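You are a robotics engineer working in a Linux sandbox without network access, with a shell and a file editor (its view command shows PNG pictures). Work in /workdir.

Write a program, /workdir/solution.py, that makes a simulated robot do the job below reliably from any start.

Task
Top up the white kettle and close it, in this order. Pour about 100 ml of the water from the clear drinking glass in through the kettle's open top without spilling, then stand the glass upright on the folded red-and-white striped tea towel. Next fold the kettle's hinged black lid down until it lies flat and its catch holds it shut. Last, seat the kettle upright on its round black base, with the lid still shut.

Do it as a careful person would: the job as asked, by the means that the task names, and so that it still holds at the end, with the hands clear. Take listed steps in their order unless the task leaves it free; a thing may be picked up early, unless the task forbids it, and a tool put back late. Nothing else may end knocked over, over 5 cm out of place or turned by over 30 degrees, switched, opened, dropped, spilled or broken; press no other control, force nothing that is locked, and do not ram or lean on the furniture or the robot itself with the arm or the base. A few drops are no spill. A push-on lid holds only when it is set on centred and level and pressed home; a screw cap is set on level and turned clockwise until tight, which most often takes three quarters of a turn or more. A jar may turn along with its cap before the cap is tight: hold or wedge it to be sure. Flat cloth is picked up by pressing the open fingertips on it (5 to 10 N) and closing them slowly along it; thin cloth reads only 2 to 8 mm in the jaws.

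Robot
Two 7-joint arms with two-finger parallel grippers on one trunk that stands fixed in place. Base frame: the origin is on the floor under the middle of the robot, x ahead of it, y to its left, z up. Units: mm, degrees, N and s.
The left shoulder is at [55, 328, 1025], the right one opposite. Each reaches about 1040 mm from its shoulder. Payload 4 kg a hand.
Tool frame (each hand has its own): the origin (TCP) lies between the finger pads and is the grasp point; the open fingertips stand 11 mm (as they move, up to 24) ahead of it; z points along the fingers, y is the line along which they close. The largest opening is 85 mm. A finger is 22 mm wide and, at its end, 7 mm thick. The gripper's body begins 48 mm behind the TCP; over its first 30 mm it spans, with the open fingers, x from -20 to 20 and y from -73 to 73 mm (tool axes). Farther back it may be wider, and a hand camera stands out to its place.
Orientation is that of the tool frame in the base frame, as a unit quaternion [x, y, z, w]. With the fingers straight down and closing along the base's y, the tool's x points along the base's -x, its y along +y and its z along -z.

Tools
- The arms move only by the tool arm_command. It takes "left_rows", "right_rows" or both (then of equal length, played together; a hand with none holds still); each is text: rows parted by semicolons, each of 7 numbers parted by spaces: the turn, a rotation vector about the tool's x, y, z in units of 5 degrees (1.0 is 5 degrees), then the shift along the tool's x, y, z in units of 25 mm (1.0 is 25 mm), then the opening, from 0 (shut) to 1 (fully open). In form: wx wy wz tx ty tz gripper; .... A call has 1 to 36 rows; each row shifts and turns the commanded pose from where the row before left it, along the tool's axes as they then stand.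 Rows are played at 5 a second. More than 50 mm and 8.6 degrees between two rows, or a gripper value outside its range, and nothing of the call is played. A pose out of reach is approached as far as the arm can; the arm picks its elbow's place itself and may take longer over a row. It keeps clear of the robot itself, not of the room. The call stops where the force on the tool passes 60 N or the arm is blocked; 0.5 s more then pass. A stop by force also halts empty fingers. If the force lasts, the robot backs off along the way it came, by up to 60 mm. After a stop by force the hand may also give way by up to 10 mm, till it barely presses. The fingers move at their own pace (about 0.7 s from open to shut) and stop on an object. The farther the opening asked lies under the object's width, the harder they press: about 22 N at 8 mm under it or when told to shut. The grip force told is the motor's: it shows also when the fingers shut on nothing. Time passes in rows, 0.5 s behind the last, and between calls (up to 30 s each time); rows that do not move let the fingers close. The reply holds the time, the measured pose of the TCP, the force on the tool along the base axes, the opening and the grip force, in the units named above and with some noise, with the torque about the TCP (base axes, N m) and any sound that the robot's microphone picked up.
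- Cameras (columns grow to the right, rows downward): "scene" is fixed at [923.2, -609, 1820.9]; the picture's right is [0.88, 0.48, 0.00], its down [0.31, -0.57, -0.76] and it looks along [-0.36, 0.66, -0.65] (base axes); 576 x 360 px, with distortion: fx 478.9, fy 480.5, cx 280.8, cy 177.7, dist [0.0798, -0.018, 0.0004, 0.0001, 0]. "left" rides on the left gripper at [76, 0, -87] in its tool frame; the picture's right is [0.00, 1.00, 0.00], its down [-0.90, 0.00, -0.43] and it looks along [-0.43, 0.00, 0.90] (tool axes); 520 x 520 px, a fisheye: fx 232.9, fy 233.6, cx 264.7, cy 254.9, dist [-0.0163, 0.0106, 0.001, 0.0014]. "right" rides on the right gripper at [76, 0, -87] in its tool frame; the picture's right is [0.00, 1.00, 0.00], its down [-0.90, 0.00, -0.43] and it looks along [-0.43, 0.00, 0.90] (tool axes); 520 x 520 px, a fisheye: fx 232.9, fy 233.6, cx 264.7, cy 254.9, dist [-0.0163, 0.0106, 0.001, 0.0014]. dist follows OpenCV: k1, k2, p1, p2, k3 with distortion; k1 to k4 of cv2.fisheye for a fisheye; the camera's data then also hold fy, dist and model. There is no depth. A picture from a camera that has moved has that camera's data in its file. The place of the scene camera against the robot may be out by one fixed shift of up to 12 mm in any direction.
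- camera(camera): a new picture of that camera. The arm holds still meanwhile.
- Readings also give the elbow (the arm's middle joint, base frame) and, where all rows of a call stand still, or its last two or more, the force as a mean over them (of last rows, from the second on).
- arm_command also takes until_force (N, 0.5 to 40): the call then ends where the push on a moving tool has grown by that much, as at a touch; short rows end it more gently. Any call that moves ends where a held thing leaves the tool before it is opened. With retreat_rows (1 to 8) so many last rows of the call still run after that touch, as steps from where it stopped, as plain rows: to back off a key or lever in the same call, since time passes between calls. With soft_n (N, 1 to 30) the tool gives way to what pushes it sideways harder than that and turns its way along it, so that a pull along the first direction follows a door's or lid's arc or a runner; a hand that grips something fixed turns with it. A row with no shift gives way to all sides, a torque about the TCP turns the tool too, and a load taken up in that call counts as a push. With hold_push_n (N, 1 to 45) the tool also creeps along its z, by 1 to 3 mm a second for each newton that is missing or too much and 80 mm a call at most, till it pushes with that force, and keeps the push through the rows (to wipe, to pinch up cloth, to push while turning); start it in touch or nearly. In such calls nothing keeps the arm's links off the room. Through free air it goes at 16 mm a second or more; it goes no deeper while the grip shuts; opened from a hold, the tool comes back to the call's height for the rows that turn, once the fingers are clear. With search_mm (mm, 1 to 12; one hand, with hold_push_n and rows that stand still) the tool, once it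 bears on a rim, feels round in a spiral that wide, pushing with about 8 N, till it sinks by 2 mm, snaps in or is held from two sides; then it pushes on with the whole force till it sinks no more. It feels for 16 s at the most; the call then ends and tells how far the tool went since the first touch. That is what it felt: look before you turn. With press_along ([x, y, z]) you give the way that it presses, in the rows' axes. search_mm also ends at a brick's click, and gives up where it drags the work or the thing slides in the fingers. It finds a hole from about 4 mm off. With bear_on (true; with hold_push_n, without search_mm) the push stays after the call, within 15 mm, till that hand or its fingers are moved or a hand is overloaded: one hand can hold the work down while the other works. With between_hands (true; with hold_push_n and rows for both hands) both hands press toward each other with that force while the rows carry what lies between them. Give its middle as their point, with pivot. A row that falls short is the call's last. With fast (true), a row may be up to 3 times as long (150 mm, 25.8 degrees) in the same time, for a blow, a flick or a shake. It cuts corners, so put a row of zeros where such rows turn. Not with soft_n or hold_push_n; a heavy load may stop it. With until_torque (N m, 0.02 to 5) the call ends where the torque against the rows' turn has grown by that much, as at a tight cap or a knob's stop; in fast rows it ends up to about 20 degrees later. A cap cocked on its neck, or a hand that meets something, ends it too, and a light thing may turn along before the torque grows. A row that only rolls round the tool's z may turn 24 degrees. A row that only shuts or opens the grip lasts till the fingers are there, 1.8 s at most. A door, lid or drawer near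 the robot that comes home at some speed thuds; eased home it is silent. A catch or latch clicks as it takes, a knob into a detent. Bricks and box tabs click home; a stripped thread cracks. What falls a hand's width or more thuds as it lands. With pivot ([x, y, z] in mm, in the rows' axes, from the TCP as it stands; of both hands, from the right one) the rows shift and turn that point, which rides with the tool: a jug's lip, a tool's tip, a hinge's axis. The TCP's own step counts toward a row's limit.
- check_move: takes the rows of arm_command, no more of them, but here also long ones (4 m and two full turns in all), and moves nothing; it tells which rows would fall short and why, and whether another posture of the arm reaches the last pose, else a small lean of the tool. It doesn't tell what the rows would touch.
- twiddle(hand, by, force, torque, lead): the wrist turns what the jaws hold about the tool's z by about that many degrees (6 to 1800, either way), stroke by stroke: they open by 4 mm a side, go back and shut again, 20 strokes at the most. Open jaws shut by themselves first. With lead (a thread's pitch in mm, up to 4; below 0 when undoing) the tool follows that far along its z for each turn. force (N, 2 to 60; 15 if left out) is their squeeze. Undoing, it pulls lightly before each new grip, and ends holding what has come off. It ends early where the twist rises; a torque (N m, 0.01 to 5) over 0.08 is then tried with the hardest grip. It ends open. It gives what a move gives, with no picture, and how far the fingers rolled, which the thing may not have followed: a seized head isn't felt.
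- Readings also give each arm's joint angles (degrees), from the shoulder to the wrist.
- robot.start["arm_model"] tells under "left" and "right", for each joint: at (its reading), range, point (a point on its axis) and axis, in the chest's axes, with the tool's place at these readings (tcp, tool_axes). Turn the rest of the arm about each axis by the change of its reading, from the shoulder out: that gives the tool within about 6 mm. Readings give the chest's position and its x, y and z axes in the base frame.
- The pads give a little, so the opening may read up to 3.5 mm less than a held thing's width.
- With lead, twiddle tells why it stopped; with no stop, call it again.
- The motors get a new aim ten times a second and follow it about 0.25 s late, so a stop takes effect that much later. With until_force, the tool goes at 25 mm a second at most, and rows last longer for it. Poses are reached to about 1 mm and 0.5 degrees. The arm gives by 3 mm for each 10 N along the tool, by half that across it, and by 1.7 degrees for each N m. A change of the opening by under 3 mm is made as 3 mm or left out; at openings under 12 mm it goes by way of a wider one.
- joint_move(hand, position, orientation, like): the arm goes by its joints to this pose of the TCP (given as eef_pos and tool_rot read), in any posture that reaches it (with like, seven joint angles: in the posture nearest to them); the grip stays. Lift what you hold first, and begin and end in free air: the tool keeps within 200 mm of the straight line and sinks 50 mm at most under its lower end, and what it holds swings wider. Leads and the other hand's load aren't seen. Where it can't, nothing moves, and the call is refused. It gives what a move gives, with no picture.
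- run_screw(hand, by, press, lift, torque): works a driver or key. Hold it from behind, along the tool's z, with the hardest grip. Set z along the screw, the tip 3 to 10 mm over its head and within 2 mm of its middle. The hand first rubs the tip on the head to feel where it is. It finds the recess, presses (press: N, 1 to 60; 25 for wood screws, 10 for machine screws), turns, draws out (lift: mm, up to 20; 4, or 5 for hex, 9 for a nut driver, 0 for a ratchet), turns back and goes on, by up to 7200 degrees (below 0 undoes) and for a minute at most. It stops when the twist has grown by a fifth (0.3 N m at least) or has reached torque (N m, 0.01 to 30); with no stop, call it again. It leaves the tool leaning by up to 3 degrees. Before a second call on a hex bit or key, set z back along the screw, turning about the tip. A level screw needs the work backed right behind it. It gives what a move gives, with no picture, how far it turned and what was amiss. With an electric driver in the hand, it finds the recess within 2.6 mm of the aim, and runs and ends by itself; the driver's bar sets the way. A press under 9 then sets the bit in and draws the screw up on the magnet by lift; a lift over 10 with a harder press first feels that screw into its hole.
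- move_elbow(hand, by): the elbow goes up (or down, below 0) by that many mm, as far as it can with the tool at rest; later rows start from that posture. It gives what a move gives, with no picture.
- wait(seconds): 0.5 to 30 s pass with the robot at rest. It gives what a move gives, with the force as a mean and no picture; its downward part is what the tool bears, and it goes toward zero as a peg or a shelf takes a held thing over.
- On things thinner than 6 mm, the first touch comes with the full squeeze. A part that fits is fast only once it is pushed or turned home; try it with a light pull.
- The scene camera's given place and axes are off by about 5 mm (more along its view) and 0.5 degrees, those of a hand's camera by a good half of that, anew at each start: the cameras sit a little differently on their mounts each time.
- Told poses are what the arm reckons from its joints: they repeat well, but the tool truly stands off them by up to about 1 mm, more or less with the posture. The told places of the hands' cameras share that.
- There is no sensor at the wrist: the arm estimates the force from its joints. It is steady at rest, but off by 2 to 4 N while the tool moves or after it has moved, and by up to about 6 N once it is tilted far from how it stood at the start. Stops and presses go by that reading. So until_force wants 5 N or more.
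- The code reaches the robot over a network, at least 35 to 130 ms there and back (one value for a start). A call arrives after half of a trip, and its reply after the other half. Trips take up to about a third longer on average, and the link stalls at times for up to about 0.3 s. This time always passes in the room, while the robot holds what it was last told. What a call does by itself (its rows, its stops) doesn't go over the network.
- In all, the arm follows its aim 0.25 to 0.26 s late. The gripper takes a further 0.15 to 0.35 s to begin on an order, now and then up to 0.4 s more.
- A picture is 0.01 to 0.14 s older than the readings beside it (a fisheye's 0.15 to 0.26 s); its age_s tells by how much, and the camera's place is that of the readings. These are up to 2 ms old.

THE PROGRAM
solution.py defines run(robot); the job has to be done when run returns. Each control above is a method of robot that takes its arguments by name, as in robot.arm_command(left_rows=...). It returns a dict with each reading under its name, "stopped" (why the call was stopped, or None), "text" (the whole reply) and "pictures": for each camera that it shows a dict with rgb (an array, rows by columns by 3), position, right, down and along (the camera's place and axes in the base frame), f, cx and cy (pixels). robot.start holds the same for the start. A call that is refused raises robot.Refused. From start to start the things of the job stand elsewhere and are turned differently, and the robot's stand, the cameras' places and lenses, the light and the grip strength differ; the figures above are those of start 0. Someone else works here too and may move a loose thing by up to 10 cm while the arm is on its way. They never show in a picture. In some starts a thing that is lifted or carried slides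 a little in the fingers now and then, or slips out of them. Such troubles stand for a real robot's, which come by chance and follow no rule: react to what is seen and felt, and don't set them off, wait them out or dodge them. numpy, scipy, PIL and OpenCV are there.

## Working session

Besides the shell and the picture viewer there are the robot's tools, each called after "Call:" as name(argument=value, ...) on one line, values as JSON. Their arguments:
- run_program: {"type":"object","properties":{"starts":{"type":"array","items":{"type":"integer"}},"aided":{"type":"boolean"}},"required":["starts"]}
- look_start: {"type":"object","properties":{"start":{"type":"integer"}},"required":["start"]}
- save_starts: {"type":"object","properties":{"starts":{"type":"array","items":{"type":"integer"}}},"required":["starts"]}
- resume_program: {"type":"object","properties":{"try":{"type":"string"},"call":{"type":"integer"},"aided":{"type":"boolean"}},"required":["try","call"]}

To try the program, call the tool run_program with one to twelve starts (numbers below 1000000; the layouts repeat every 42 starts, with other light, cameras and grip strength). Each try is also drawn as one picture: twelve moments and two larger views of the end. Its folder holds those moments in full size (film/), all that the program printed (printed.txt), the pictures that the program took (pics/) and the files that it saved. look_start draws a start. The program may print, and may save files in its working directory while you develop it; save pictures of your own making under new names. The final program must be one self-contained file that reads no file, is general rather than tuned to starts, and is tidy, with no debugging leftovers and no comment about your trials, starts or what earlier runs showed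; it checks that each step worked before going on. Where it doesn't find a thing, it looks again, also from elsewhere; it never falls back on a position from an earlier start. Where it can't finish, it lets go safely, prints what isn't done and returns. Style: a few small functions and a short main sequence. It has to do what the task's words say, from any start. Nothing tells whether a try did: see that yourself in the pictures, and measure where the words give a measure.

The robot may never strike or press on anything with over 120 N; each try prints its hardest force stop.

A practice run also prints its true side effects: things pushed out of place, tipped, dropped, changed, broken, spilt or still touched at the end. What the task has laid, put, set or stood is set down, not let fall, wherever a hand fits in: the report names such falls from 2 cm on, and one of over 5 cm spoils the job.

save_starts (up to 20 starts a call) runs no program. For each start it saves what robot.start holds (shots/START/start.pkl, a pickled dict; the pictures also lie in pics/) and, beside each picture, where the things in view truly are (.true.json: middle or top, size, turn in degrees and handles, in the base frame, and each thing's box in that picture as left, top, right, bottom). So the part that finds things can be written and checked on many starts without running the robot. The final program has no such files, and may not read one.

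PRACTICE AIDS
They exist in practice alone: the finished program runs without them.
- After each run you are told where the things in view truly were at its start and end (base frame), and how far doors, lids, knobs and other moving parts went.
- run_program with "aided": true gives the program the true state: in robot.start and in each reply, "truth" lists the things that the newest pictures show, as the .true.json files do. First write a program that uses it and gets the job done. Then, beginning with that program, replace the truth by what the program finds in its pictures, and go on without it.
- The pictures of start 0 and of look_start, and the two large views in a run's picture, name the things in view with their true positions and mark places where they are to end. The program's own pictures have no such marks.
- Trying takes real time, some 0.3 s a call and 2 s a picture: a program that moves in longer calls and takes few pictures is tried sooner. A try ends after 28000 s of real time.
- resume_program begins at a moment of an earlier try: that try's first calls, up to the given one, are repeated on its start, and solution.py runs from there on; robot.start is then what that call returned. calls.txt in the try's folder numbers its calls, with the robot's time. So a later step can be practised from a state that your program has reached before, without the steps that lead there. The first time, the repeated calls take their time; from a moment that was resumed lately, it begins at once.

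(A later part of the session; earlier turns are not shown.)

```bash
cd /workdir/dev; cat p3.py
```

```text
# ---------------------------------------------------------------- the things

GLASS_TOP, GLASS_RADIUS = 92.0, 39.0
KETTLE_TOP, MOUTH_RADIUS = 196.0, 61.0
HINGE, LID_OPEN = np.array([63.0, 0.0, 199.0]), 82.0
HANDLE = line([(66, 0, 178), (108, 0, 178), (126, 0, 158), (126, 0, 55), (108, 0, 35), (78, 0, 35)])
TOWEL_TOP, BASE_FLOOR, BASE_TOP, BASE_RADIUS = 17.0, 17.0, 23.0, 89.5
STAR = 11 * np.vstack([np.eye(3), -np.eye(3)])


def lid_frame(angle):
    """The lid's frame in the kettle's; it lies along -x from the hinge."""
    return pose(HINGE, (0, angle, 0))


def lid_shape(angle):
    lid = lathe((61, 0), (20, 12), (12, 28)) - [61, 0, 0]
    return placed(lid_frame(angle), lid[lid[:, 0] > -110])


MAST = line([(-30, 0, 900), (-30, 0, 1600)], 25)
SWITCH = line([(78, 0, 20), (115, 0, 20)]) @ pose(turn=59 * UP)[:3, :3]
SHAPES = {"kettle": np.vstack([lathe((78, 0), (78, 20), (MOUTH_RADIUS, KETTLE_TOP)),
                               line([(-64, 0, 165), (-81, 0, KETTLE_TOP)]),
                               (np.vstack([HANDLE, SWITCH])[:, None] + STAR).reshape(-1, 3)]),
          "glass": lathe((34, 0), (GLASS_RADIUS + 1, GLASS_TOP)),
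          "towel": grid(np.arange(-80, 81, 16), np.arange(-80, 81, 16), [TOWEL_TOP]).reshape(-1, 3),
          "base": lathe((BASE_RADIUS, 0), (BASE_RADIUS, BASE_TOP)),
          "bottle": lathe((31, 0), (31, 130), (18, 165), (18, 188)),
          "tin": lathe((37, 0), (37, 82))}


class World(dict):
    """The pose of each thing by its name, with the walls, the robot's resting parts and the lid's angle."""

    def __init__(self, walls, own_body, tiles=None):
        self.walls, self.own_body, self.tiles = walls, own_body, tiles
        self.lid_angle, self.found, self.done_with = LID_OPEN, {}, ()
        self.fill, self.to_keep = 0, None

    def shape(self, name):
        return np.vstack([SHAPES[name], lid_shape(self.lid_angle)]) if name == "kettle" else SHAPES[name]

    @property
    def off_centre(self):
        return np.hypot(*(self["kettle"] - self["base"])[:2, 3])

    @property
    def over_base(self):
        return self.off_centre < 100

    @property
    def seated(self):
        return self.off_centre < 10

    def resting(self, name, place):
        """The pose of a thing that stands under the place; the kettle may stand in its base or on the rim."""
        off_centre = self.but(kettle=place).off_centre if name == "kettle" else np.inf
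        return pose(np.interp(off_centre, [10, 30, 90, 165], [BASE_FLOOR, BASE_TOP, BASE_TOP, 0]) * UP) @ standing(place)

    def but(self, **poses):
        """A copy in which the named things stand elsewhere."""
        other = copy.copy(self)
        other.update(poses)
        return other


# ---------------------------------------------------------------- planning

ENOUGH, LEAST = 25.0, 5.0
SHOULDER_TORQUE = 35.3
LEANS = np.array([0, 20, -20, 40, -40, 60, -60, 80, -80])


def hand_spheres(opening):
    half = opening / 2
    paired = np.array([(0, half + 4, 8, 10), (0, half + 5, -12, 11), (0, half + 10, -35, 15),
                       (0, 30 + 0.55 * half, -62, 21), (0, 14, -105, 36), (50, 22, -162, 28)])
    single = [(0, 0, -70, 22), (76, 0, -97, 26), (0, 0, -140, 40), (0, 0, -180, 40), (0, 0, -220, 40),
              (0, 0, -260, 42), (0, 0, -HAND, 55)]
    return np.vstack([paired, paired * [1, -1, 1, 1], single])


class Room:
    """Tells by how many mm a way keeps clear of the things, the walls and the ends of the arm's reach and strength."""

    def __init__(self, arm, world, without=(), held=None, opening=OPEN):
        self.arm, self.walls, self.spheres = arm, world.walls, hand_spheres(opening)
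        name, grip = held or (None, None)
        self.kettle_in_hand = grip[:3, 3] if name == "kettle" else None
        if held and name not in without:
            load = placed(grip, world.shape(name)[::5 if name == "glass" else 13])
            self.spheres = np.vstack([self.spheres, np.c_[load, np.zeros(len(load))]])
        self.things = cKDTree(np.vstack([world.own_body] + [
            placed(world[other], world.shape(other)) for other in world if other not in (name, *without)]))

    def clearance(self, points):
        walls = np.min(self.walls[1] - points @ self.walls[0].T, -1, initial=np.inf)
        return np.min([self.things.query(points, distance_upper_bound=110)[0], walls], 0)

    def strength(self, poses, elbows):
        """The torque that the second joint has to spare with the kettle, as a margin; low down a sag does little harm."""
        if self.kettle_in_hand is None:
            return np.inf
        foot = placed(poses, self.kettle_in_hand[None])
        arms = [(point - self.arm.shoulder)[..., :2] for point in (elbows, wrist_of(poses)[:, None], poses[:, None, :3, 3], foot)]
        moment = sum(weight * arm for weight, arm in zip((19.5, 19.4, 10.4, 15.0), arms)) / 1000
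        spare = SHOULDER_TORQUE - np.sum(moment * unit(arms[0]), -1)
        return np.where(foot[..., 2] > WORKTOP + LOW, LEAST + 20 * spare, ENOUGH + 1.5 * spare)

    def margins(self, poses, leans, by_rows=False):
        """The margin at each pose for each lean. In rows the elbow drifts with the wrist, most if that is straight."""
        wrists = wrist_of(poses)[:, None]
        span = np.linalg.norm(wrists - self.arm.shoulder, axis=-1)
        reach = np.minimum(UPPER_ARM + FOREARM - span, span - 250) + 0 * leans
        if reach.min() < -10:
            return reach
        elbows = self.arm.elbow_for(wrists, leans[..., None])
        bend = np.degrees(np.arccos(np.sum(unit(wrists - elbows) * poses[:, None, :3, 2], -1).clip(-1, 1)))
        limb = np.concatenate([np.linspace(wrists, elbows, 5)[1:], [elbows + by_rows * (wrists - wrists[0])]])
        limb = np.minimum(self.clearance(limb), limb[..., 2] - WORKTOP) - np.reshape([45, 45, 50, 65, 65], (-1, 1, 1))
        centres = placed(poses, self.spheres[:, :3])
        hand = np.minimum(self.clearance(centres), centres[..., 2] - WORKTOP + 15) - self.spheres[:, 3]
        wrist = np.minimum(2 * (115 - bend), 8 + bend if by_rows else np.inf)
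        return np.min(np.broadcast_arrays(reach, wrist, limb.min(0), hand.min(1, keepdims=True),
                                          self.strength(poses, elbows)), 0)

    def scores(self, plan):
        """The plan's least margin for each lean of the elbow."""
        return self.margins(blend(plan, 25, 12), LEANS, by_rows=True).min(0)

    def best_score(self, plans):
        best = -np.inf
        for plan in plans.values():
            if best < ENOUGH:
                best = max(best, self.scores(plan).max())
        return min(best, ENOUGH)

    def detours(self, start, goal):
        """States above and around the ends and the middle of a way."""
        middle = blend([start[0], goal[0]], np.inf, np.inf, 2)[1]
        for place, lean, up in itertools.product((start[0], middle, goal[0]), {start[1], goal[1]}, (0, 80, 170, 270)):
            ahead, out = (heading(bearing(way)) for way in (place[:3, 2], place[:3, 3] - self.arm.shoulder))
            for shift in (0 * out, -110 * ahead, -200 * out, 130 * out):
                yield pose(shift + up * UP) @ place, lean
        for place, swing, up in itertools.product((start, goal), (-40, 40), (0, 170)):
            yield pose(up * UP) @ place[0], place[1] + swing

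    def leg(self, start, end):
        """The close poses from one (pose, lean) state to another, with their leans and margins."""
        poses = blend([start[0], end[0]], 25, 5, abs(end[1] - start[1]) / 5)
        leans = np.linspace(start[1], end[1], len(poses))[:, None]
        return poses, leans, self.margins(poses, leans)

    def route(self, start, joints, plan, lean):
        """The shortest and clearest legs to a plan's start, after which the joints can follow it; None if there are none."""
        arm, goal = self.arm, (plan[0], lean)
        least = min(LEAST, *(self.leg(end, end)[2].min() - 3 for end in (start, goal)))
        states = [start, goal] + [via for via in self.detours(start, goal) if self.leg(via, via)[2].min() > LEAST]
        places = np.array([np.r_[place[:3, 3], wrist_of(place), 3 * lean] for place, lean in states])
        lengths = np.linalg.norm(places[:, None] - places, axis=2) + 60 * (1 - np.eye(len(states)))
        queue, reached, best = [], {}, (np.inf, None)

        def branch(here, cost, joints, legs):
            for there in set(range(1, len(states))) - {here}:
                estimate = cost + lengths[here, there] + lengths[there, 1]
                heapq.heappush(queue, (estimate, len(queue), id(legs), cost, here, there, joints, legs))

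        branch(0, 0, joints, [])
        for _ in range(600):
            if not queue or queue[0][0] > 0.8 * best[0]:
                break
            *_, cost, here, there, joints, legs = heapq.heappop(queue)
            poses, leans, margins = self.leg(states[here], states[there])
            postures = arm.postures(poses, leans, joints)
            cost += lengths[here, there] * (1 + np.mean(np.maximum(2 * ENOUGH - margins, 0) ** 2) / 400)
            node = (there, *np.sign(postures[-1, [1, 5]]))
            if margins.min() > least and arm.allows(postures) and cost < reached.get(node, np.inf):
                reached[node], legs = cost, legs + [(poses[1:], postures[1:])]
                branch(there, cost, postures[-1], legs)
                if there == 1 and cost < best[0] and self.suits(plan, lean, postures[-1]):
                    best = cost, legs
        return best[1]

    def suits(self, plan, lean, joints):
        """Whether the joints can follow the plan. An open, level hand needs its wrist bent upward, to turn its load later."""
        picking = self.arm.opening == OPEN and plan[0][2, 2] > -0.52 and len(plan) > 1
        return not (picking and joints[5] > 0) and self.arm.allows(self.arm.postures(blend(plan, 25, 5), lean, joints))


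def ranked(room, plans, start):
    """The keys and leans of the plans that are clear and suit the joints; the clearest and nearest come first."""
    choices, tried = [], []
    for key, plan in plans.items():
        mm, degrees = apart(start, plan[0])
        for lean, score in zip(LEANS, room.scores(plan)):
            if score > LEAST:
                effort = mm / 150 + degrees / 30 + abs(lean) / 40
                choices.append((min(score, ENOUGH) * (1 - effort / 40) + min(score, 1.5 * ENOUGH) / 10, key, lean))
    for _, key, lean in sorted(choices, key=lambda choice: -choice[0]):
        joints = room.arm.postures(plans[key][0][None], lean, np.zeros(7))[0]
        flipped = joints - [0, 0, 0, 0, np.copysign(180, joints[4]), 2 * joints[5], np.copysign(180, joints[6])]
        if tried.count(key) < 2 and (room.suits(plans[key], lean, joints) or room.suits(plans[key], lean, flipped)):
            tried.append(key)
            yield key, lean


YAWS = range(-180, 180, 10)
CAMERA = np.array([76.0, 0.0, -87.0])
PINCH_OPENING, HOOK_OPENING = 38.0, 60.0
GLASS_GRIPS = {15: (55, 6), 30: (32, 5)}


def glass_grip(pitch):
    """The glass's pose in the tool; a steeper hand takes it nearer to its rim."""
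    under_rim, short = GLASS_GRIPS[pitch]
    return np.linalg.inv(tool((-short, 0, GLASS_TOP - under_rim), 0, pitch))


def kettle_grip(side):
    """The kettle's pose in the tool: one finger hooks under the handle's bend, the other backs its bar."""
    return np.linalg.inv(tool((125.5, 14 * side, 121), 90 * side, 10, 50 * side))


def view_plans(world, point, load=None):
    """Poses that look at the point past the kettle; a load stays upright."""
    if load:
        views = [pose(point + 150 * UP - 230 * heading(yaw), yaw * UP) @ np.linalg.inv(load[1]) for yaw in YAWS]
    else:
        views = [tool(point + rise * UP - back * heading(yaw), yaw, pitch)
                 for yaw in YAWS for pitch, back, rise in ((30, 230, 160), (35, 150, 130), (60, 60, 170))]
    spheres = blockers(world, "glass")
    spheres = spheres * (np.linalg.norm((spheres[:, :3] - point)[:, :2], axis=1).min(initial=np.inf) > 40)
    return {key: [view] for key, view in enumerate(views) if not hidden(placed(view, CAMERA[None]), point, spheres)}


def take_plans(world, grip):
    plans = {}
    for yaw in YAWS:
        grasp = pose(world["glass"][:3, 3], yaw * UP) @ np.linalg.inv(grip)
        plans[yaw] = [pose(-80 * heading(yaw) + 10 * UP) @ grasp, grasp, pose(50 * UP) @ grasp]
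    return plans


def pouring(world, grip, yaw, side, tilt):
    """The tool's pose with the glass tilted sideways and its lip just past the mouth's middle."""
    toward = heading(yaw + 90 * side)
    height = KETTLE_TOP + np.interp(tilt, [0, 35, 60], [125, 98, 72])
    lip = world["kettle"][:3, 3] + 10 * toward + height * UP
    upright = pose(lip - GLASS_RADIUS * toward - GLASS_TOP * UP, yaw * UP)
    return turned(upright, tilt * np.cross(UP, toward), lip) @ np.linalg.inv(grip)


def pour_plans(world, grip):
    plans = {}
    for yaw, side in itertools.product(YAWS, (1, -1)):
        tilts = [pouring(world, grip, yaw, side, tilt) for tilt in (0, 25, 50, 77)]
        plans[yaw, side] = [pose(-110 * heading(yaw) + 10 * UP) @ tilts[0], *tilts]
    return plans


def stand_plans(world, grip):
    plans = {}
    for yaw in YAWS:
        down = pose(world["towel"][:3, 3] + TOWEL_TOP * UP, yaw * UP) @ np.linalg.inv(grip)
        back = -heading(yaw)
        plans[yaw] = [pose(80 * back + 90 * UP) @ down, pose(20 * UP) @ down, down, pose(75 * back + 20 * UP) @ down]
    return plans


def pinch_plans(world, goal):
    """Pinch the kettle's handle or rim, where the hand clears the lid, and slide the kettle to the goal."""
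    kettle, hand, lid = world["kettle"], hand_spheres(PINCH_OPENING), cKDTree(lid_shape(world.lid_angle))
    pinches = [tool((120, 0, 165), 180, pitch) for pitch in (20, 40)]
    pinches += [tool((105, 0, 176), yaw, pitch) for yaw, pitch in ((180, 70), (0, 70), (0, 50))]
    for spot, side, pitch in itertools.product((-135, -115, -95, -75, 75, 95, 115, 135), (90, -90), (45, 60, 80)):
        pinches.append(tool(54 * heading(spot) + 5 * heading(spot + side) + (KETTLE_TOP - 12) * UP, spot + side, pitch))
    ways = [(pose(60 * UP) @ pinch, pinch) for pinch in pinches]
    if apart(kettle, goal)[0] < 20:
        bars = [tool((126, 0, 100), yaw, pitch) for pitch in (10, 30) for yaw in range(80, 281, 25)]
        ways += [(bar @ pose(-60 * UP), bar @ pose(5 * UP)) for bar in bars]
    plans = {}
    for key, (ready, pinch) in enumerate(ways):
        if np.min(lid.query(placed(blend([ready, pinch], 10, 90), hand[:, :3]))[0] - hand[:, 3]) > 8:
            plans[key] = [kettle @ ready, *blend([kettle, goal], 25, 10) @ pinch, goal @ ready]
    return plans


def lid_plans(world):
    """From the side, the shut fingertips follow the back of the lid down, beside its knob."""
    plans = {}
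    for side, yaw, pitch in itertools.product((1, -1), (70, 90, 110, 135, 160), (25, 35, 50)):
        def pushing(angle, gap):
            tip = lid_frame(angle) @ [-86, -28 * side, gap, 1]
            return world["kettle"] @ tool(tip[:3], yaw * side, pitch) @ pose(-18 * UP)

        ready = pushing(LID_OPEN, 42)
        arc = [pushing(angle, 18) for angle in np.linspace(LID_OPEN, 12, 7)]
        plans[side, yaw, pitch] = [ready @ pose(-90 * UP), ready, *arc, pushing(0, 18), pushing(0, 78)]
    return plans


def draw_plans(world, pull):
    """The shut fingertips press on the base's dish and draw it along."""
    plans = {}
    for yaw, pitch in itertools.product(YAWS, (35, 50)):
        press = tool(world["base"][:3, 3] + pull + BASE_FLOOR * UP, yaw, pitch) @ pose((11, 0, -21))
        plans[yaw, pitch] = [pose(shift) @ press for shift in (60 * UP, -7 * UP, pull - 7 * UP, pull + 60 * UP)]
    return plans


def hook_plan(world, side):
    """The kettle is lifted clear of the cord, unless it is over its base already."""
    hooked = world["kettle"] @ np.linalg.inv(kettle_grip(side))
    low = pose(-14 * UP) @ hooked
    return [low @ pose(-70 * UP), low, hooked] + [pose(95 * UP) @ hooked] * int(not world.over_base)


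def seating(world, grip, yaw):
    """The pose of the tool, pointing along yaw, with the kettle in the base's dish."""
    hand = np.linalg.inv(grip)
    return pose(world["base"][:3, 3] + BASE_FLOOR * UP, (yaw - bearing(hand[:3, 2])) * UP) @ hand


def seat_plans(arm, world, grip, short):
    """Come down short of a base that is too far off for the arm's strength, and go on just over its rim."""
    inward = short * heading(bearing(arm.shoulder - world["base"][:3, 3]))
    shifts = [pose(shift) for shift in (inward + 85 * UP, inward + 14 * UP, 14 * UP, 0 * UP)]
    return {yaw: list(shifts @ seating(world, grip, yaw)) for yaw in range(-180, 180, 5)}


def from_afar(plans):
    """The plans that lead somewhere, begun 100 mm farther back."""
    return {key: [pose(100 * unit((plan[0] - plan[1])[:3, 3])) @ plan[0], *plan] for key, plan in plans.items() if plan[1:]}


def seat_score(arm, world, grip):
    """How well the kettle can be seated with that grip, and how far short of the base it then comes down."""
    room = Room(arm, world, ("base",), ("kettle", grip), HOOK_OPENING)
    scores = {short: room.best_score(seat_plans(arm, world, grip, short)) for short in (0, 15, 30, 45, 60)}
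    return max((min(score, 20) - short / 2 - 50 * (score < 3 * LEAST), short) for short, score in scores.items())


def hook_score(arm, world, side):
    return Room(arm, world, ("kettle",), ("kettle", kettle_grip(side))).best_score({side: hook_plan(world, side)})


def lid_score(arm, world):
    return Room(arm, world, ("kettle",), opening=0).best_score(lid_plans(world)) if world.lid_angle else ENOUGH


def pour_score(arm, world, pitch):
    grip = glass_grip(pitch)
    return Room(arm, world, (), ("glass", grip), 76).best_score(pour_plans(world, grip))


def glass_score(arm, world, pitch):
    """How well the glass can be taken and stood with the hand at that pitch."""
    room, grip = Room(arm, world, ("glass", "towel")), glass_grip(pitch)
    return min(room.best_score(take_plans(world, grip)), room.best_score(stand_plans(world, grip)))


def can_slide(arm, world, stages):
    """Whether the kettle keeps clear of the other things on its way, and can be pinched for each stroke."""
    room = Room(arm, world, ("kettle",), opening=PINCH_OPENING)
    clear = room.clearance(placed(blend(stages, 15, 8), SHAPES["kettle"])).min(1)
    return clear.min() > min(clear[0] - 2, 10) and all(
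        room.best_score(pinch_plans(world.but(kettle=start), end)) > 2 * LEAST for start, end in zip(stages, stages[1:]))


def next_stroke(arm, world, score):
    """The first stroke toward the place where the kettle scores best, for the least turning and drawing nearer."""
    kettle = world["kettle"]
    best, stroke, inward = score(world), None, (arm.shoulder - kettle[:3, 3]) * [1, 1, 0]
    pulls = [pull for pull in (0, 60, 120, 180) if not pull or np.linalg.norm(inward) - pull > 600]
    for cost, turn, pull in sorted((4 + abs(turn) / 25 + pull / 30, turn, pull)
                                   for turn in range(-165, 166, 15) for pull in pulls if turn or pull):
        drawn, spun = pose(pull * unit(inward)) @ kettle, kettle @ pose(turn=turn * UP)
        goal = drawn @ pose(turn=turn * UP)
        if ENOUGH - cost > best and (value := score(world.but(kettle=goal)) - cost) > best:
            ways = ([kettle, drawn, goal], [kettle, spun, goal]) if turn and pull else ([kettle, goal],)
            for degrees, way in itertools.product((61, 31), ways):
                if can_slide(arm, world, stages := blend(way, 75, degrees)):
                    best, stroke = value, np.linalg.inv(kettle) @ stages[1]
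                    break
    return stroke
```

```bash
cd /workdir/dev; cat p2a.py p2b.py p2c.py
```

```text
# ---------------------------------------------------------------- pictures

FISHEYE_ANGLE = 1.09
NO_SPHERES = np.zeros((0, 4))


def hidden(eye, points, spheres):
    """Whether each point lies behind one of the spheres."""
    rays, centres = points - eye, spheres[:, :3] - eye
    along = unit(rays) @ centres.T
    touching = np.sqrt(np.abs(np.sum(centres ** 2, 1) - spheres[:, 3] ** 2))
    return np.any((touching < along) & (along < np.linalg.norm(rays, axis=-1, keepdims=True)), -1)


class Picture:
    """A picture with its camera's pose; the spheres of the robot's own body may block its view."""

    def __init__(self, data, body=NO_SPHERES, error=np.zeros(6), granite=0):
        self.data, self.granite = data, granite
        self.told = pose(data["position"])
        self.told[:3, :3] = np.column_stack([data["right"], data["down"], data["along"]])
        self.camera = self.told @ pose(error[:3], error[3:])
        self.eye = self.camera[:3, 3]
        self.body = body[np.linalg.norm(body[:, :3] - self.eye, axis=1) > body[:, 3]]
        self.colour = np.log(cv2.GaussianBlur(data["rgb"].astype(np.float32), (0, 0), 0.7) + 25)
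        self.light = self.colour.mean(2)

    def project(self, points):
        x, y, z = np.moveaxis((points - self.eye) @ self.camera[:3, :3], -1, 0)
        k, off_axis = self.data["dist"], np.hypot(x, y) + 1e-9
        if self.data["model"] == "fisheye":
            angle = np.arctan2(off_axis, z)
            radius = np.where(angle < FISHEYE_ANGLE, angle * np.polyval([*k[::-1], 1], angle ** 2), 9)
        else:
            slope = np.minimum(off_axis / np.maximum(z, 1e-6), 1.5)
            radius = slope * np.polyval([k[4], k[1], k[0], 1], slope ** 2)
        return np.stack([self.data["cx"] + self.data["f"] * radius * x / off_axis,
                         self.data["cy"] + self.data["fy"] * radius * y / off_axis], -1)

    def sample(self, image, points):
        """The image's values where rows of points appear; zero outside it."""
        return cv2.remap(image, self.project(points).astype(np.float32), None, cv2.INTER_LINEAR)

    def sees(self, points, spheres):
        """Whether each point is in the picture, and behind neither the robot nor one of the spheres."""
        pixels = self.project(points)
        inside = np.all((pixels > 3) & (pixels < np.subtract(self.light.shape[::-1], 4)), -1)
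        return inside & ~hidden(self.eye, points, np.vstack([self.body, spheres]))

    def speckle(self):
        """How strongly each place is speckled like the granite, which reads about 1."""
        xx, yy, xy = (cv2.Sobel(self.light, -1, *order) for order in ((2, 0), (0, 2), (1, 1)))
        spots = cv2.medianBlur(np.clip(400 * np.sqrt(np.abs(xx * yy - xy * xy)), 0, 255).astype(np.uint8), 11)
        return spots.astype(np.float32) / np.percentile(spots, 96)

    def traits(self):
        """Brightness, redness and blueness of each place against the granite's, and its speckle."""
        red, green, blue = np.moveaxis(cv2.GaussianBlur(self.colour, (0, 0), 1.5) - self.granite, -1, 0)
        return np.dstack([green, red - green, blue - green, self.speckle])

    def coolness(self):
        return 3 * (self.traits[..., 2] - self.traits[..., 1])

    def red_or_white(self):
        return self.traits[..., 0] + 2 * self.traits[..., 1]


def worktop_middle(scene):
    """The middle of the granite around the reddest patch, which is the towel."""
    plane = grid(np.arange(0, 1300, 5), np.arange(-1200, 1200, 5), [WORKTOP])[:, :, 0]
    _, redness, blueness, speckle = np.moveaxis(scene.sample(scene.traits, plane), -1, 0)
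    granite = cv2.blur(speckle, (11, 11)) > 0.45
    red = cv2.blur(redness + np.minimum(blueness, 0), (21, 21)) * (cv2.blur(1.0 * granite, (61, 61)) > 0.15)
    towel = plane.reshape(-1, 3)[red.argmax()]
    return plane[granite & (np.linalg.norm(plane - towel, axis=2) < 550)].mean(0)


def overview(arm, middle):
    """Three tool poses high over the worktop that look at it from different sides."""
    yaw, distance = bearing(middle - arm.shoulder), np.hypot(*(middle - arm.shoulder)[:2])
    point = middle - 150 * heading(yaw) + 400 * UP
    pitch = np.interp(distance, [550, 770], [68, 45])
    return [tool(point + 80 * side * heading(yaw + 90), yaw + 10 * side, pitch, -40 * side) for side in (0, -1, 1)]


def grain(picture, plane):
    """The fine pattern that the picture shows on the worktop's plane, with unit contrast."""
    flat = picture.sample(picture.light, plane)
    fine = cv2.GaussianBlur(flat, (0, 0), 1) - cv2.GaussianBlur(flat, (0, 0), 3)
    speckled = picture.sample(picture.speckle, plane) > 0.3
    return speckled * np.clip(fine / np.sqrt(cv2.GaussianBlur(fine ** 2, (0, 0), 3) + 1e-4), -2, 2)


def matches(first, second, plane):
    """Places on the plane where the two pictures show the same patch of granite."""
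    a, b = grain(first, plane), grain(second, plane)
    pairs = []
    for row, column in itertools.product(range(26, len(a) - 26, 14), repeat=2):
        fit = cv2.matchTemplate(b[row - 26:row + 27, column - 26:column + 27],
                                a[row - 10:row + 11, column - 10:column + 11], cv2.TM_CCOEFF_NORMED)
        if fit.max() > 0.65 and np.sum(fit > 0.5 * fit.max()) < 22:
            fine = cv2.resize(fit, None, fx=9, fy=9, interpolation=cv2.INTER_CUBIC)
            shift = (np.array(np.unravel_index(fine.argmax(), fine.shape)) - 148) / 9
            pairs.append([plane[row, column], plane[row, column] + (plane[1, 1] - plane[0, 0]) * [*shift, 0]])
    return np.reshape(pairs, (-1, 2, 3))


def camera_errors(pictures, plane):
    """How the hand's and the scene's camera sit off their told places: so that all views of the granite agree."""
    found = [(views, matches(*views, plane)) for views in itertools.combinations(pictures, 2)]

    def on_worktop(picture, points, errors):
        error = errors[:6] if picture.data["model"] == "fisheye" else errors[6:]
        camera = picture.told @ pose(error[:3], error[3:])
        rays = placed(camera @ np.linalg.inv(picture.told), points) - camera[:3, 3]
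        return (camera[:3, 3] + rays * (WORKTOP - camera[2, 3]) / rays[:, 2:])[:, :2]

    def misfit(errors):
        gaps = [on_worktop(a, pairs[:, 0], errors) - on_worktop(b, pairs[:, 1], errors) for (a, b), pairs in found]
        return np.r_[np.vstack(gaps).ravel(), errors / np.repeat([3, 0.3, 9, 0.5], 3)]

    rough = least_squares(misfit, np.zeros(12), loss="cauchy", f_scale=5).x
    return least_squares(misfit, rough, loss="cauchy", f_scale=0.7).x.reshape(2, 6)


def bare_worktop(pictures, plane):
    """Where on the plane two pictures agree on the granite's pattern."""
    grains = [grain(picture, plane) for picture in pictures]
    agreement = np.max([cv2.blur(a * b, (15, 15)) for a, b in itertools.combinations(grains, 2)], 0)
    return cv2.morphologyEx((agreement > 0.4).astype(np.uint8), cv2.MORPH_OPEN, np.ones((15, 15), np.uint8)) > 0


def find_walls(plane, bare, shoulder):
    """The worktop's two long edges that meet at a right angle away from the robot, as normals and distances."""
    normals = ring(1, 0, 720)
    outline = plane[bare & ~binary_erosion(bare, border_value=1)] @ normals.T
    edges = np.percentile(plane[bare][::9] @ normals.T, 98, axis=0) + np.arange(0, 60, 2)[:, None]
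    votes = np.array([np.exp(-((outline - edge) / 6) ** 2).sum(0) for edge in edges])
    length, distance = votes.max(0), edges[votes.argmax(0), np.arange(len(normals))]
    length[normals @ shoulder > distance] = 0
    corner = np.argmax(length + np.roll(length, 180))
    walls = [wall for wall in (corner, corner - 180) if length[wall] > 20]
    return normals[walls], distance[walls]

# ---------------------------------------------------------------- finding the things
# An edge is three rows: a point, the way from it to the brighter side, and the surface's normal. It shows
# where the view grazes that surface; a border between colours has a zero normal and shows from all sides.

def round_edges(profile, bright=1, step=6):
    """The outline of a round surface; the profile gives radius, height and the normal's rise."""
    return np.vstack([np.stack([ring(r, z, 48), -bright * normals, normals], 1) for r, z, rise in line(profile, step)
                      for normals in [ring(*heading(rise)[:2], 48)]])


def border(points, toward_bright):
    return np.stack(np.broadcast_arrays(points, toward_bright, 0.0), 1)


def bar_edges(curve, radius):
    """The outline of a dark bar that bends in the xz plane."""
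    across = np.cross(unit(np.gradient(curve, axis=0)), [0, 1, 0])
    normals = np.vstack([x * across + [0, y, 0] for x, y, _ in ring(1, 0, 48)])
    return np.stack([np.tile(curve, (48, 1)) + radius * normals, normals, normals], 1)


def moved(transform, edges):
    return edges @ transform[:3, :3].T + np.outer([1, 0, 0], transform[:3, 3])


# For each thing: its traits in a picture, how much they vary, and the outline of what has these traits.
LOOKS = {"kettle": ((0.6, -0.09, 0.05, 0.05), (0.3, 0.06, 0.05, 0.2),
                    [(75, 13.5, -70), (78.5, 20, 0), (77.5, 45, 3), (74, 80, 6), (62, 188, 6)]),
         "towel": ((0, 0.5, 0.03, 0), (9, 0.25, 0.1, 9), [(88, 14, -80), (88, 16, 80)]),
         "base": ((-0.5, -0.07, 0.07, 0.1), (0.18, 0.04, 0.03, 0.2), [(88, 0, -80), (89.5, 2, 0), (89, 21, 0), (87, 23, 80)]),
         "bottle": ((0.55, -0.33, 0.13, 0), (0.4, 0.1, 0.06, 9), [(30, 0, -80), (31, 3, 0), (31, 135, 0), (18, 165, 80)]),
         "tin": ((-0.1, -0.22, -0.12, 0), (0.4, 0.08, 0.07, 9), [(36, 0, -80), (37, 3, 0), (37, 72, 0)]),
         "glass": ((0.07, -0.08, 0.04, 0.45), (0.14, 0.03, 0.025, 0.2), [(32, 3, -80), (34, 6, 0), (37, 58, 0), (36, 60, 80)])}
ROUND = ("glass", "base")
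BY_CHANCE = 0.08
LEAST_CONTRAST = {"kettle": 0.17, "towel": 0.45, "base": 0.12, "glass": 0.07}


def kettle_edges(lid_angle):
    lid = round_edges([(57.5, -3, -90), (58.5, -1, 0), (57.5, 1, 55), (35, 7, 75), (15, 10, 85)], -1)
    handle = line([(70, 0, 180), (100, 0, 180), (117, 0, 173), (124, 0, 156), (128.5, 0, 71), (120, 0, 51),
                   (100, 0, 42), (85, 0, 42)], 5)
    out = ring(1, 0, 72)
    mouth = out * np.interp(out[:, :1], [-1, -0.97, -0.87], [71, 63, 55.5]) + KETTLE_TOP * UP
    gauge = line([(77.5, 0, 40), (74, 0, 80), (67, 0, 143)], 4)
    return np.vstack([round_edges(LOOKS["kettle"][2], step=4), border(mouth, out), bar_edges(handle, 10.3),
                      moved(lid_frame(lid_angle) @ pose((-61.5, 0, 0)), lid[lid[:, 0, 0] > -44]),
                      *(moved(pose(turn=(9.6 * side - 102) * UP), border(gauge, (0, side, 0))) for side in (1, -1))])


def colour_edges(name):
    """The edges of what has the thing's colour; the tin has it only on its label."""
    outline = round_edges(LOOKS[name][2])
    return np.vstack([outline, border(ring(37, 75, 48), -UP)]) if name == "tin" else outline


def exact_edges(name, lid_angle):
    """The edges by which a thing is placed exactly, each kind under the name of the image that shows it."""
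    if name == "kettle":
        return {"light": kettle_edges(lid_angle)}
    if name == "towel":
        hem = line([(79, -72, 6), (79, 72, 6)], 9)
        return {"red_or_white": np.vstack([moved(pose(turn=yaw * UP), border(hem, (-depth, 0, 0)))
                                           for yaw in (0, 90, 180, 270) for depth in (2, 4, 6)])}
    dark = outline = LOOKS[name][2]
    if name == "glass":
        dark = [(38.4 + 1.4 * x, GLASS_TOP + 1.4 * y, bearing((x, y)) % 360) for x, y, _ in ring(1, 0, 12)]
    return {"light": round_edges(dark, -1), "coolness": round_edges(outline, 2.2)}


def blockers(world, fitted):
    """Spheres inside the kettle and the glass, which hide what lies behind them."""
    lid = placed(lid_frame(world.lid_angle), np.vstack([ring(38, 4, 9), ring(12, 4, 3)]) - [60, 0, 0])
    foot = np.insert(ring(70, 8, 30 * (fitted == "base")), 3, 12, axis=1)
    inside = {"kettle": np.vstack([[(0, 0, 45, 72), (0, 0, 75, 71), (0, 0, 105, 68), (0, 0, 136, 60)], foot,
                                   np.insert(HANDLE[::2], 3, 8, axis=1), np.insert(lid, 3, 12, axis=1)]),
              "glass": np.array([(0, 0, 20, 33), (0, 0, 45, 35)]) * (fitted != "glass")}
    return np.vstack([NO_SPHERES] + [carried(world[name], inside[name]) for name in inside if name in world])


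def likeness(picture, name):
    """How much each place of the picture looks like the thing, from 0 to 1."""
    traits, spread, _ = LOOKS[name]
    return cv2.blur(np.exp(-np.sum(((picture.traits - traits) / spread) ** 2, 2) / 2), (5, 5)) / 2


def small_moves(axes, sizes, about=np.zeros(3)):
    """All moves with these sizes in mm along the axes 0 to 2, and at 100 mm from the axes 3 to 5 about those."""
    moves = np.array(list(itertools.product(sizes, repeat=len(axes)))) @ np.eye(6)[list(axes)]
    return np.array([pose(about + move[:3], 0.57 * move[3:]) for move in moves]) @ pose(-about)


class Fit:
    """Tells how well poses of a thing lay its edges on those in the pictures; a rough fit goes by its colour."""

    def __init__(self, pictures, world, name, rough=False):
        self.name, self.world = name, world
        if rough:
            self.layers = [(colour_edges(name), picture, likeness(picture, name)) for picture in pictures]
        else:
            self.layers = [(edges, picture, getattr(picture, kind))
                           for kind, edges in exact_edges(name, world.lid_angle).items() for picture in pictures]

    def in_view(self, place):
        """The layers, each with only those edges that show of a thing at the place."""
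        spheres = blockers(self.world.but(**{self.name: place}), self.name)
        for edges, picture, image in self.layers:
            points, _, normals = moved(place, edges).swapaxes(0, 1)
            shown = np.abs(np.sum(unit(points - picture.eye) * normals, 1)) < 0.065
            shown[shown] = picture.sees(points[shown], spheres)
            if shown.any():
                yield edges[shown], picture, image

    def scores(self, start, moves, blur):
        """The contrast along the edges in view, for each of the small moves in the thing's own frame."""
        total = np.zeros(len(moves))
        for edges, picture, image in self.in_view(start):
            pixel = np.linalg.norm(placed(start, edges[:, 0]) - picture.eye, axis=1, keepdims=True) / picture.data["f"]
            across = np.hypot(blur, pixel) * edges[:, 1]
            bright, dark = (picture.sample(image, placed(start @ moves, edges[:, 0] + side * across)) for side in (1, -1))
            total += np.sum(np.tanh(2 * (bright - dark)) - BY_CHANCE, 1)
        return total

    def due(self, place):
        """The least score that a thing at the place would have."""
        return LEAST_CONTRAST[self.name] * sum(len(edges) for edges, _, _ in self.in_view(place))

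    def best(self, start, moves, blur, anchor=None):
        """The best score and pose of the moves; each mm from the anchor costs a point."""
        scores, places = self.scores(start, moves, blur), start @ moves
        if anchor is not None:
            scores -= np.linalg.norm((places - anchor) * [70, 70, 70, 1], axis=(1, 2))
        return scores.max(), places[scores.argmax()]

    def refine(self, start):
        """Climb to the best pose near the start; gives its score too. Only a kettle in the air or on its base may tilt."""
        free = self.name == "kettle" and start[2, 3] > WORKTOP + 3
        place, axes = start, range(6) if free else (0, 1) if self.name in ROUND else (0, 1, 5)
        for step in (4, 2, 1, 0.5):
            moves = small_moves(axes, [0, step, -step], free * np.array([50, 0, 130]))
            for _ in range(5):
                (score, place), last = self.best(place, moves, max(0.7 * step, 1), start), place
                if np.allclose(place, last):
                    break
        return score, place

    def settle(self, start):
        """The best score and pose of a standing thing within some 20 mm of the start, turned any way."""
        step = 1.5 if self.name == "glass" else 4
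        place = self.best(start, small_moves((0, 1), np.arange(-21, 22, step)), 0.7 * step)[1]
        if self.name in ROUND:
            return self.refine(place)
        moves = small_moves((0, 1), (0, 4, -4))
        turns = best_first(self.best(place @ pose(turn=yaw * UP), moves, 3) for yaw in np.arange(0, 360, 3.75))
        return best_first(self.refine(place) for _, place in turns[:3])[0]


def best_first(found):
    return sorted(found, key=lambda scored: -scored[0])


def candidates(pictures, world, name, tiles, count):
    """The places on the tiles, squares of 60 mm, where the outline of the thing's colour shows best."""
    fit, moves = Fit(pictures, world, name, rough=True), small_moves((0, 1), np.arange(-25, 26, 10))
    blur, found = 0.27 * LOOKS[name][2][1][0], []
    for score, place in best_first(fit.best(pose(tile), moves, blur) for tile in tiles):
        if len(found) < count and all(apart(place, other)[0] > 3 * blur for _, other in found):
            found.append((score, place))
    return found
```

```bash
cd /workdir/dev; cat p2d.py devw.py aid.py ds.py
```

```text
# ---------------------------------------------------------------- keeping track

SEEN = {"kettle": 120, "towel": 60, "base": 18, "bottle": 45, "tin": 30, "glass": 30}
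BYSTANDERS = ("bottle", "tin")
NEARBY = grid(*[np.arange(-120, 121, 60)] * 2, [0]).reshape(-1, 3)


def search(pictures, world, name, tiles, *guesses):
    """The best score and pose of a standing thing on the tiles or near the guesses; a bystander's is rough."""
    found = candidates(pictures, world, name, tiles, 3)
    if name not in BYSTANDERS:
        found = best_first(map(Fit(pictures, world, name).settle, [*guesses, *(place for _, place in found)]))
    return found[0]


def discover(pictures, world):
    """Place the things by these pictures, a bystander even if little of it shows. Tells whether all were plain."""
    plain = True
    for name, least in SEEN.items():
        score, place = search(pictures, world, name, world.tiles)
        plain &= score > least
        if score > (2 if name in BYSTANDERS else least):
            world[name] = place
    return plain


def follow_up(pictures, world, name):
    """The pose of a thing at its known place or, if it fits badly there, nearby; None if it does not show."""
    fit = Fit(pictures, world, name)
    score, place = fit.refine(world[name])
    if score < (2.2 * fit.due(place) if name == "kettle" else fit.due(place) - SEEN[name] / 4):
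        guesses = [pose(shift) @ place for shift in 0.7 * NEARBY] if name in ROUND else [place]
        tiles = [world.resting(name, pose(shift) @ place)[:3, 3] for shift in NEARBY]
        score, place = search(pictures, world, name, tiles, *guesses)
    return place if score > max(SEEN[name], fit.due(place)) else None


def displacement(name, before, after):
    """How far a thing has moved; the turn only counts for the kettle, at its handle."""
    mm, degrees = apart(before, after)
    return max(mm, 2 * degrees * (name == "kettle"))


def spot_bystander(pictures, world, name):
    score, place = search(pictures, world, name, world[name][:3, 3] + NEARBY if name in world else world.tiles)
    if score > SEEN[name] and (name not in world or apart(place, world[name])[0] > 25):
        world[name] = place


def read_lid(pictures, world):
    """The lid's angle, open or shut; it takes clear signs to change the last one."""
    def score(angle):
        trial = world.but()
        trial.lid_angle = angle
        return Fit(pictures, trial, "kettle").best(world["kettle"], np.eye(4)[None], 2)[0] + 40 * (angle == world.lid_angle)

    return max((0, LID_OPEN), key=score)


def fit_rim(picture, glass):
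    """The pose of the held glass, which may have slid along its axis, from the dark line of its rim."""
    lines = np.tanh(3 * cv2.morphologyEx(picture.light, cv2.MORPH_BLACKHAT, np.ones((11, 11))))
    lines, rim = cv2.GaussianBlur(lines, (0, 0), 1), ring(38.3, GLASS_TOP, 120)
    slides = np.array([pose(shift) for shift in itertools.product(range(-7, 8), range(-3, 4), range(-45, 26))])
    for moves in (slides, *[small_moves((0, 1, 2, 4), np.arange(-1, 1.1, 0.5), GLASS_TOP * UP)] * 3):
        places = glass @ moves
        glass = places[picture.sample(lines, placed(places, rim)).sum(1).argmax()]
    return glass


def fit_hooked(fit, kettle):
    """The pose of the hooked kettle, which may have swung about its handle."""
    def swung(yaw):
        return kettle @ turned(np.eye(4), (-3 * np.sign(yaw), 0, yaw), np.array([118, 0, 168]))

    shifts = small_moves((0, 1, 2), np.arange(-24, 25, 8))
    far = best_first(fit.best(swung(yaw), shifts, 5) for yaw in (20, -20, 35, -35))[0][1]
    return best_first(fit.refine(guess) for guess in (kettle, swung(7), swung(-7), far))[0][1]


BOWL = np.array([(31.5, 8.0), (37.2, GLASS_TOP)])
CAPACITY = 333.0
VOLUMES = np.arange(5.0, 300.0)
LIP_HEAD = 3.5


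def volume_under(glass, levels):
    """The ml that the glass holds up to each level."""
    radii, heights = np.linspace(*BOWL, 85).T
    dry = glass[2, 3] + heights * glass[2, 2] - np.reshape(levels, (-1, 1))
    dry = np.clip(dry / np.hypot(radii * np.hypot(*glass[2, :2]), 0.6), -1, 1)
    return CAPACITY * np.average(np.arccos(dry) - dry * np.sqrt(1 - dry ** 2), 1, radii ** 2) / np.pi


def tilt_to_keep(volume):
    """The tilt at which that much stays in the glass; the flow ends with the water a little over the lip."""
    tilts = np.arange(90, 20, -2)
    kept = [volume_under(pose(turn=(0, tilt, 0)) @ pose(-BOWL[1, 0] * heading(0) - GLASS_TOP * UP), LIP_HEAD)[0]
            for tilt in tilts]
    return np.interp(volume, kept, tilts)


def fill_scores(picture, glass):
    """For each volume, how well the far edge of its surface shows; the water is darker and cooler than the air."""
    low, high = (placed(glass, ring(radius, height, 96)) for radius, height in BOWL)
    levels = np.arange(low[:, 2].min(), high[:, 2].min(), 0.25)
    part = (levels[:, None] - low[:, 2]) / (high - low)[:, 2]
    shore, up = low + part[..., None] * (high - low), 1.3 * unit(high - low)
    far = np.sum(unit(shore - picture.eye) * unit(high - high.mean(0)), -1) > 0.25
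    contrast = sum(np.tanh(3 * (picture.sample(image, shore + up) - picture.sample(image, shore - up)))
                   for image in (picture.light, -picture.coolness))
    return np.interp(VOLUMES, volume_under(glass, levels), np.sum(contrast * (far & (0 < part) & (part < 0.93)), 1))


def track_load(arm, world, pictures):
    """Correct the held thing's place in the hand; a look at the glass also tells of its fill."""
    arm.check()
    name, grip = arm.load
    if name == "glass":
        world[name] = fit_rim(pictures[0], arm.pose @ arm.first_grip)
        world.fill = world.fill + fill_scores(pictures[0], world[name])
    else:
        world[name] = fit_hooked(Fit(pictures, world, name), arm.pose @ grip)
    arm.load = name, np.linalg.inv(arm.pose) @ world[name]


def observe(arm, world, target=None):
    """Look, and correct the places of the load, the target and whatever has been moved. Tells if the target showed."""
    pictures, shown = arm.look(), False
    if arm.load:
        track_load(arm, world, pictures)
    for name in LEAST_CONTRAST:
        if name == target or name not in (arm.holding, *world.done_with):
            place = follow_up(pictures, world, name)
            if place is not None and (name == target or displacement(name, world[name], place) > 20):
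                world[name] = place
                shown |= name == target
    for name in BYSTANDERS:
        spot_bystander(pictures, world, name)
    if shown and target == "kettle":
        world.lid_angle = read_lid(pictures, world)
    return shown
# dev helpers: true world of a saved start
def true_poses(T):
    W={}
    if 'kettle' in T:
        k=T['kettle']; c=np.array(k['centre'][:2]+[0.])-33*heading(k['yaw']); c[2]=k['foot_top_z'][0] if k['tilt']==0 else k['centre'][2]-98
        W['kettle']=pose(c,k['yaw']*UP); lid=T.get('kettle lid')
        if k['tilt'] and lid and lid['centre'][2]-k['centre'][2]<115:
            d=(np.array(lid['centre'])-k['centre'])@W['kettle'][:3,:3]; ty=np.degrees(np.arctan2(d[0],d[2])-np.arctan2(4.7-33,101)); tx=-np.degrees(np.arctan2(d[1],101))
            K=pose(k['centre'],k['yaw']*UP)@pose(turn=(tx,ty,0)); W['kettle']=K@pose((-33,0,-98))
    for a,b in (('glass','drinking glass'),('towel','folded tea towel'),('base','kettle base'),('bottle','bottle of washing-up liquid'),('tin','empty condensed milk tin')):
        if b in T:
            t=T[b]; c=t.get('centre') or t['top']; W[a]=pose(list(c[:2])+[c[2]-46 if a=='glass' else WORKTOP],t['yaw']*UP*(a=='towel'))
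    return W
def idle_points(arm):
    tool_pose,points=arm.chain(arm.joints)
    spine=line([*points[1:],tool_pose[:3,3]],25)
    return np.vstack([spine[:,None]+5.5*STAR,MAST[:,None]+4*STAR]).reshape(-1,3)

# ---- dev harness: logging, and comparing perception with the truth
import pickle,sys,traceback,time
np.set_printoptions(precision=1,suppress=True,linewidth=200)
LOG=[]; TRACE=[]; TRUTH={}; META={}; FRESH=set()
class Proxy:
    def __init__(s,robot): s._r=robot; s.start=robot.start; s.Refused=robot.Refused; s.n=0; s.last=robot.start; s.note(robot.start)
    def note(s,r):
        for t in r.get('truth',[]): TRUTH.setdefault(t['name'],{}).update(t); FRESH.add(t['name'])
    def __getattr__(s,name):
        def call(**k):
            try: r=getattr(s._r,name)(**k); s.n+=1
            except s.Refused as e: print(' REFUSED',str(e)[:200],np.array(k.get('like',0)),end=''); raise
            if name=='camera':
                if k['camera']!='scene': FRESH.clear()
                s.note(r); st=[f.name for f in traceback.extract_stack()]
                LOG.append(dict(where=[x for x in st if x in globals() and x not in('run','look','_real','_observe')],n=s.n,cam=k['camera'],pic=r['pictures'][k['camera']],truth=r.get('truth'),all=copy.deepcopy(TRUTH),last={a:b for a,b in s.last.items() if a not in('pictures','truth')}))
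            elif name!='check_move':
                s.last=r; TRACE.append((s.n,name,{a:b for a,b in r.items() if a not in('pictures','truth')}))
                if 'heard' in r['text']: print(' [%d'%s.n,[l for l in r['text'].split('\n') if 'heard' in l][0][7:40]+']',end='')
            return r
        return call
LIMIT={'kettle':5,'glass':5,'base':6,'towel':22,'bottle':20,'tin':20}
def compare(world,names):
    W=true_poses(TRUTH)
    for n in names:
        if n in W and n in world:
            e,a=np.hypot(*(world[n]-W[n])[:2,3]),apart(world[n],W[n])[1]
            if e>LIMIT[n] or (n=='kettle' and a>4): print(' ERR%d %s %.0f'%(len(LOG)-2,n[:2],e)+('/%.0f'%a if n=='kettle' else ''),end='')
_observe=observe
def observe(arm,world,target=None):
    before=world.but(); load=arm.load; shown=_observe(arm,world,target)
    for l in LOG[-2:]: l.update(name=target,load=load,before=(dict(before),before.lid_angle),after=(dict(world),world.lid_angle),grip=arm.load)
    if target and not shown: print(' UNSEEN%d'%(len(LOG)-2),target[:2],end='')
    moved_=[n for n in before if n!=arm.holding and apart(before[n],world[n])[0]>15]
    for n in moved_: print(' MOVED%d %s %.0f'%(len(LOG)-2,n[:2],apart(before[n],world[n])[0]),end='')
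    if before.lid_angle!=world.lid_angle: print(' LID%.0f'%world.lid_angle,end='')
    if TRUTH: compare(world,{target,*moved_,arm.holding if not arm.hooks or world['kettle'][2,3]<960 else None})
    return shown
_survey=survey
def survey(robot):
    arm,world=_survey(robot); META.update(hand=arm.hand,walls=world.walls,cameras=arm.cameras,idle=world.own_body,world=dict(world),tiles=world.tiles,middle=worktop_middle(Picture(robot.start["pictures"]["scene"])))
    n,d=world.walls; print('%s w%d'%(arm.hand[0],len(d)),end='')
    if len(d)==2:
        for nm,ex in(('bottle',(551,98)),('tin',(452,76))):
            if nm not in world or np.abs(d-n@world[nm][:3,3]-ex).max()>20: print(' ODD',nm,nm in world and d-n@world[nm][:3,3],end='')
    compare(world,['kettle','glass','base','towel']); return arm,world
_real=run
def run(robot):
    t=time.process_time()
    try: _real(Proxy(robot))
    except Exception as e: print(' FAILED',repr(e)[:130],[(f.name,f.lineno) for f in traceback.extract_tb(sys.exc_info()[2])][2:][-4:],end='')
    if 'kettle base' in TRUTH:
        W=true_poses(TRUTH); print(' END',(W['kettle']-W['base'])[:2,3],'z',TRUTH['kettle']['centre'][2]-1025,'tilt',TRUTH['kettle']['tilt'],end='')
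    print(' cpu%.0f'%(time.process_time()-t))
    META['trace']=TRACE; META['start']={k:v for k,v in robot.start.items()}
    pickle.dump((META,LOG),open('log.pkl','wb'))
# dataset from logs
import pickle,sys,glob,time,os
for f in('p1','p2a','p2b','p3','p2c','p2d','p4','devw'): exec(open(f+'.py').read())
import util
np.set_printoptions(precision=1,suppress=True,linewidth=200)
class R: pass
def arm_at(D,reply,h=None):
    r=R(); r.start=D.M['start']; a=Arm(r,h or D.M['hand']); a.reply=reply; return a
def load_run(d):
    M,L=pickle.load(open(f'/workdir/runs/{d}/log.pkl','rb')); D=R(); D.name=d; D.M=M; D.L=L
    if 'middle' in M: D.plane=M['middle']+grid(*[np.arange(-600, 600, 2.5)] * 2, [0])[:, :, 0]
    c=f'/workdir/runs/{d}/cal.pkl'
    if 'cameras' in M: D.err,D.granite=zip(*M['cameras'].values())
    elif os.path.exists(c): D.err,D.bare,D.granite=pickle.load(open(c,'rb'))
    return D
def pic(D,i):
    l=D.L[i]; k=int(l['cam']=='scene')
    return Picture(l['pic'],np.vstack([arm_at(D,l['last'],h).body for h in('left','right')]),D.err[k],D.granite[k])
def true_at(D,i):
    j=i+1 if i+1<len(D.L) and D.L[i]['cam']!='scene' and D.L[i+1]['cam']=='scene' else i
    return true_poses(D.L[j]['all'])
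def world_at(D,i,when='before'):
    w=World(D.M['walls'],D.M['idle'],D.M.get('tiles')); w.update(D.L[i][when][0]); w.lid_angle=D.L[i][when][1]; return w
def names(pat='0[3-9]*'):
    return [d.split('/')[-2] for d in sorted(glob.glob(f'/workdir/runs/{pat}/log.pkl'))]
```

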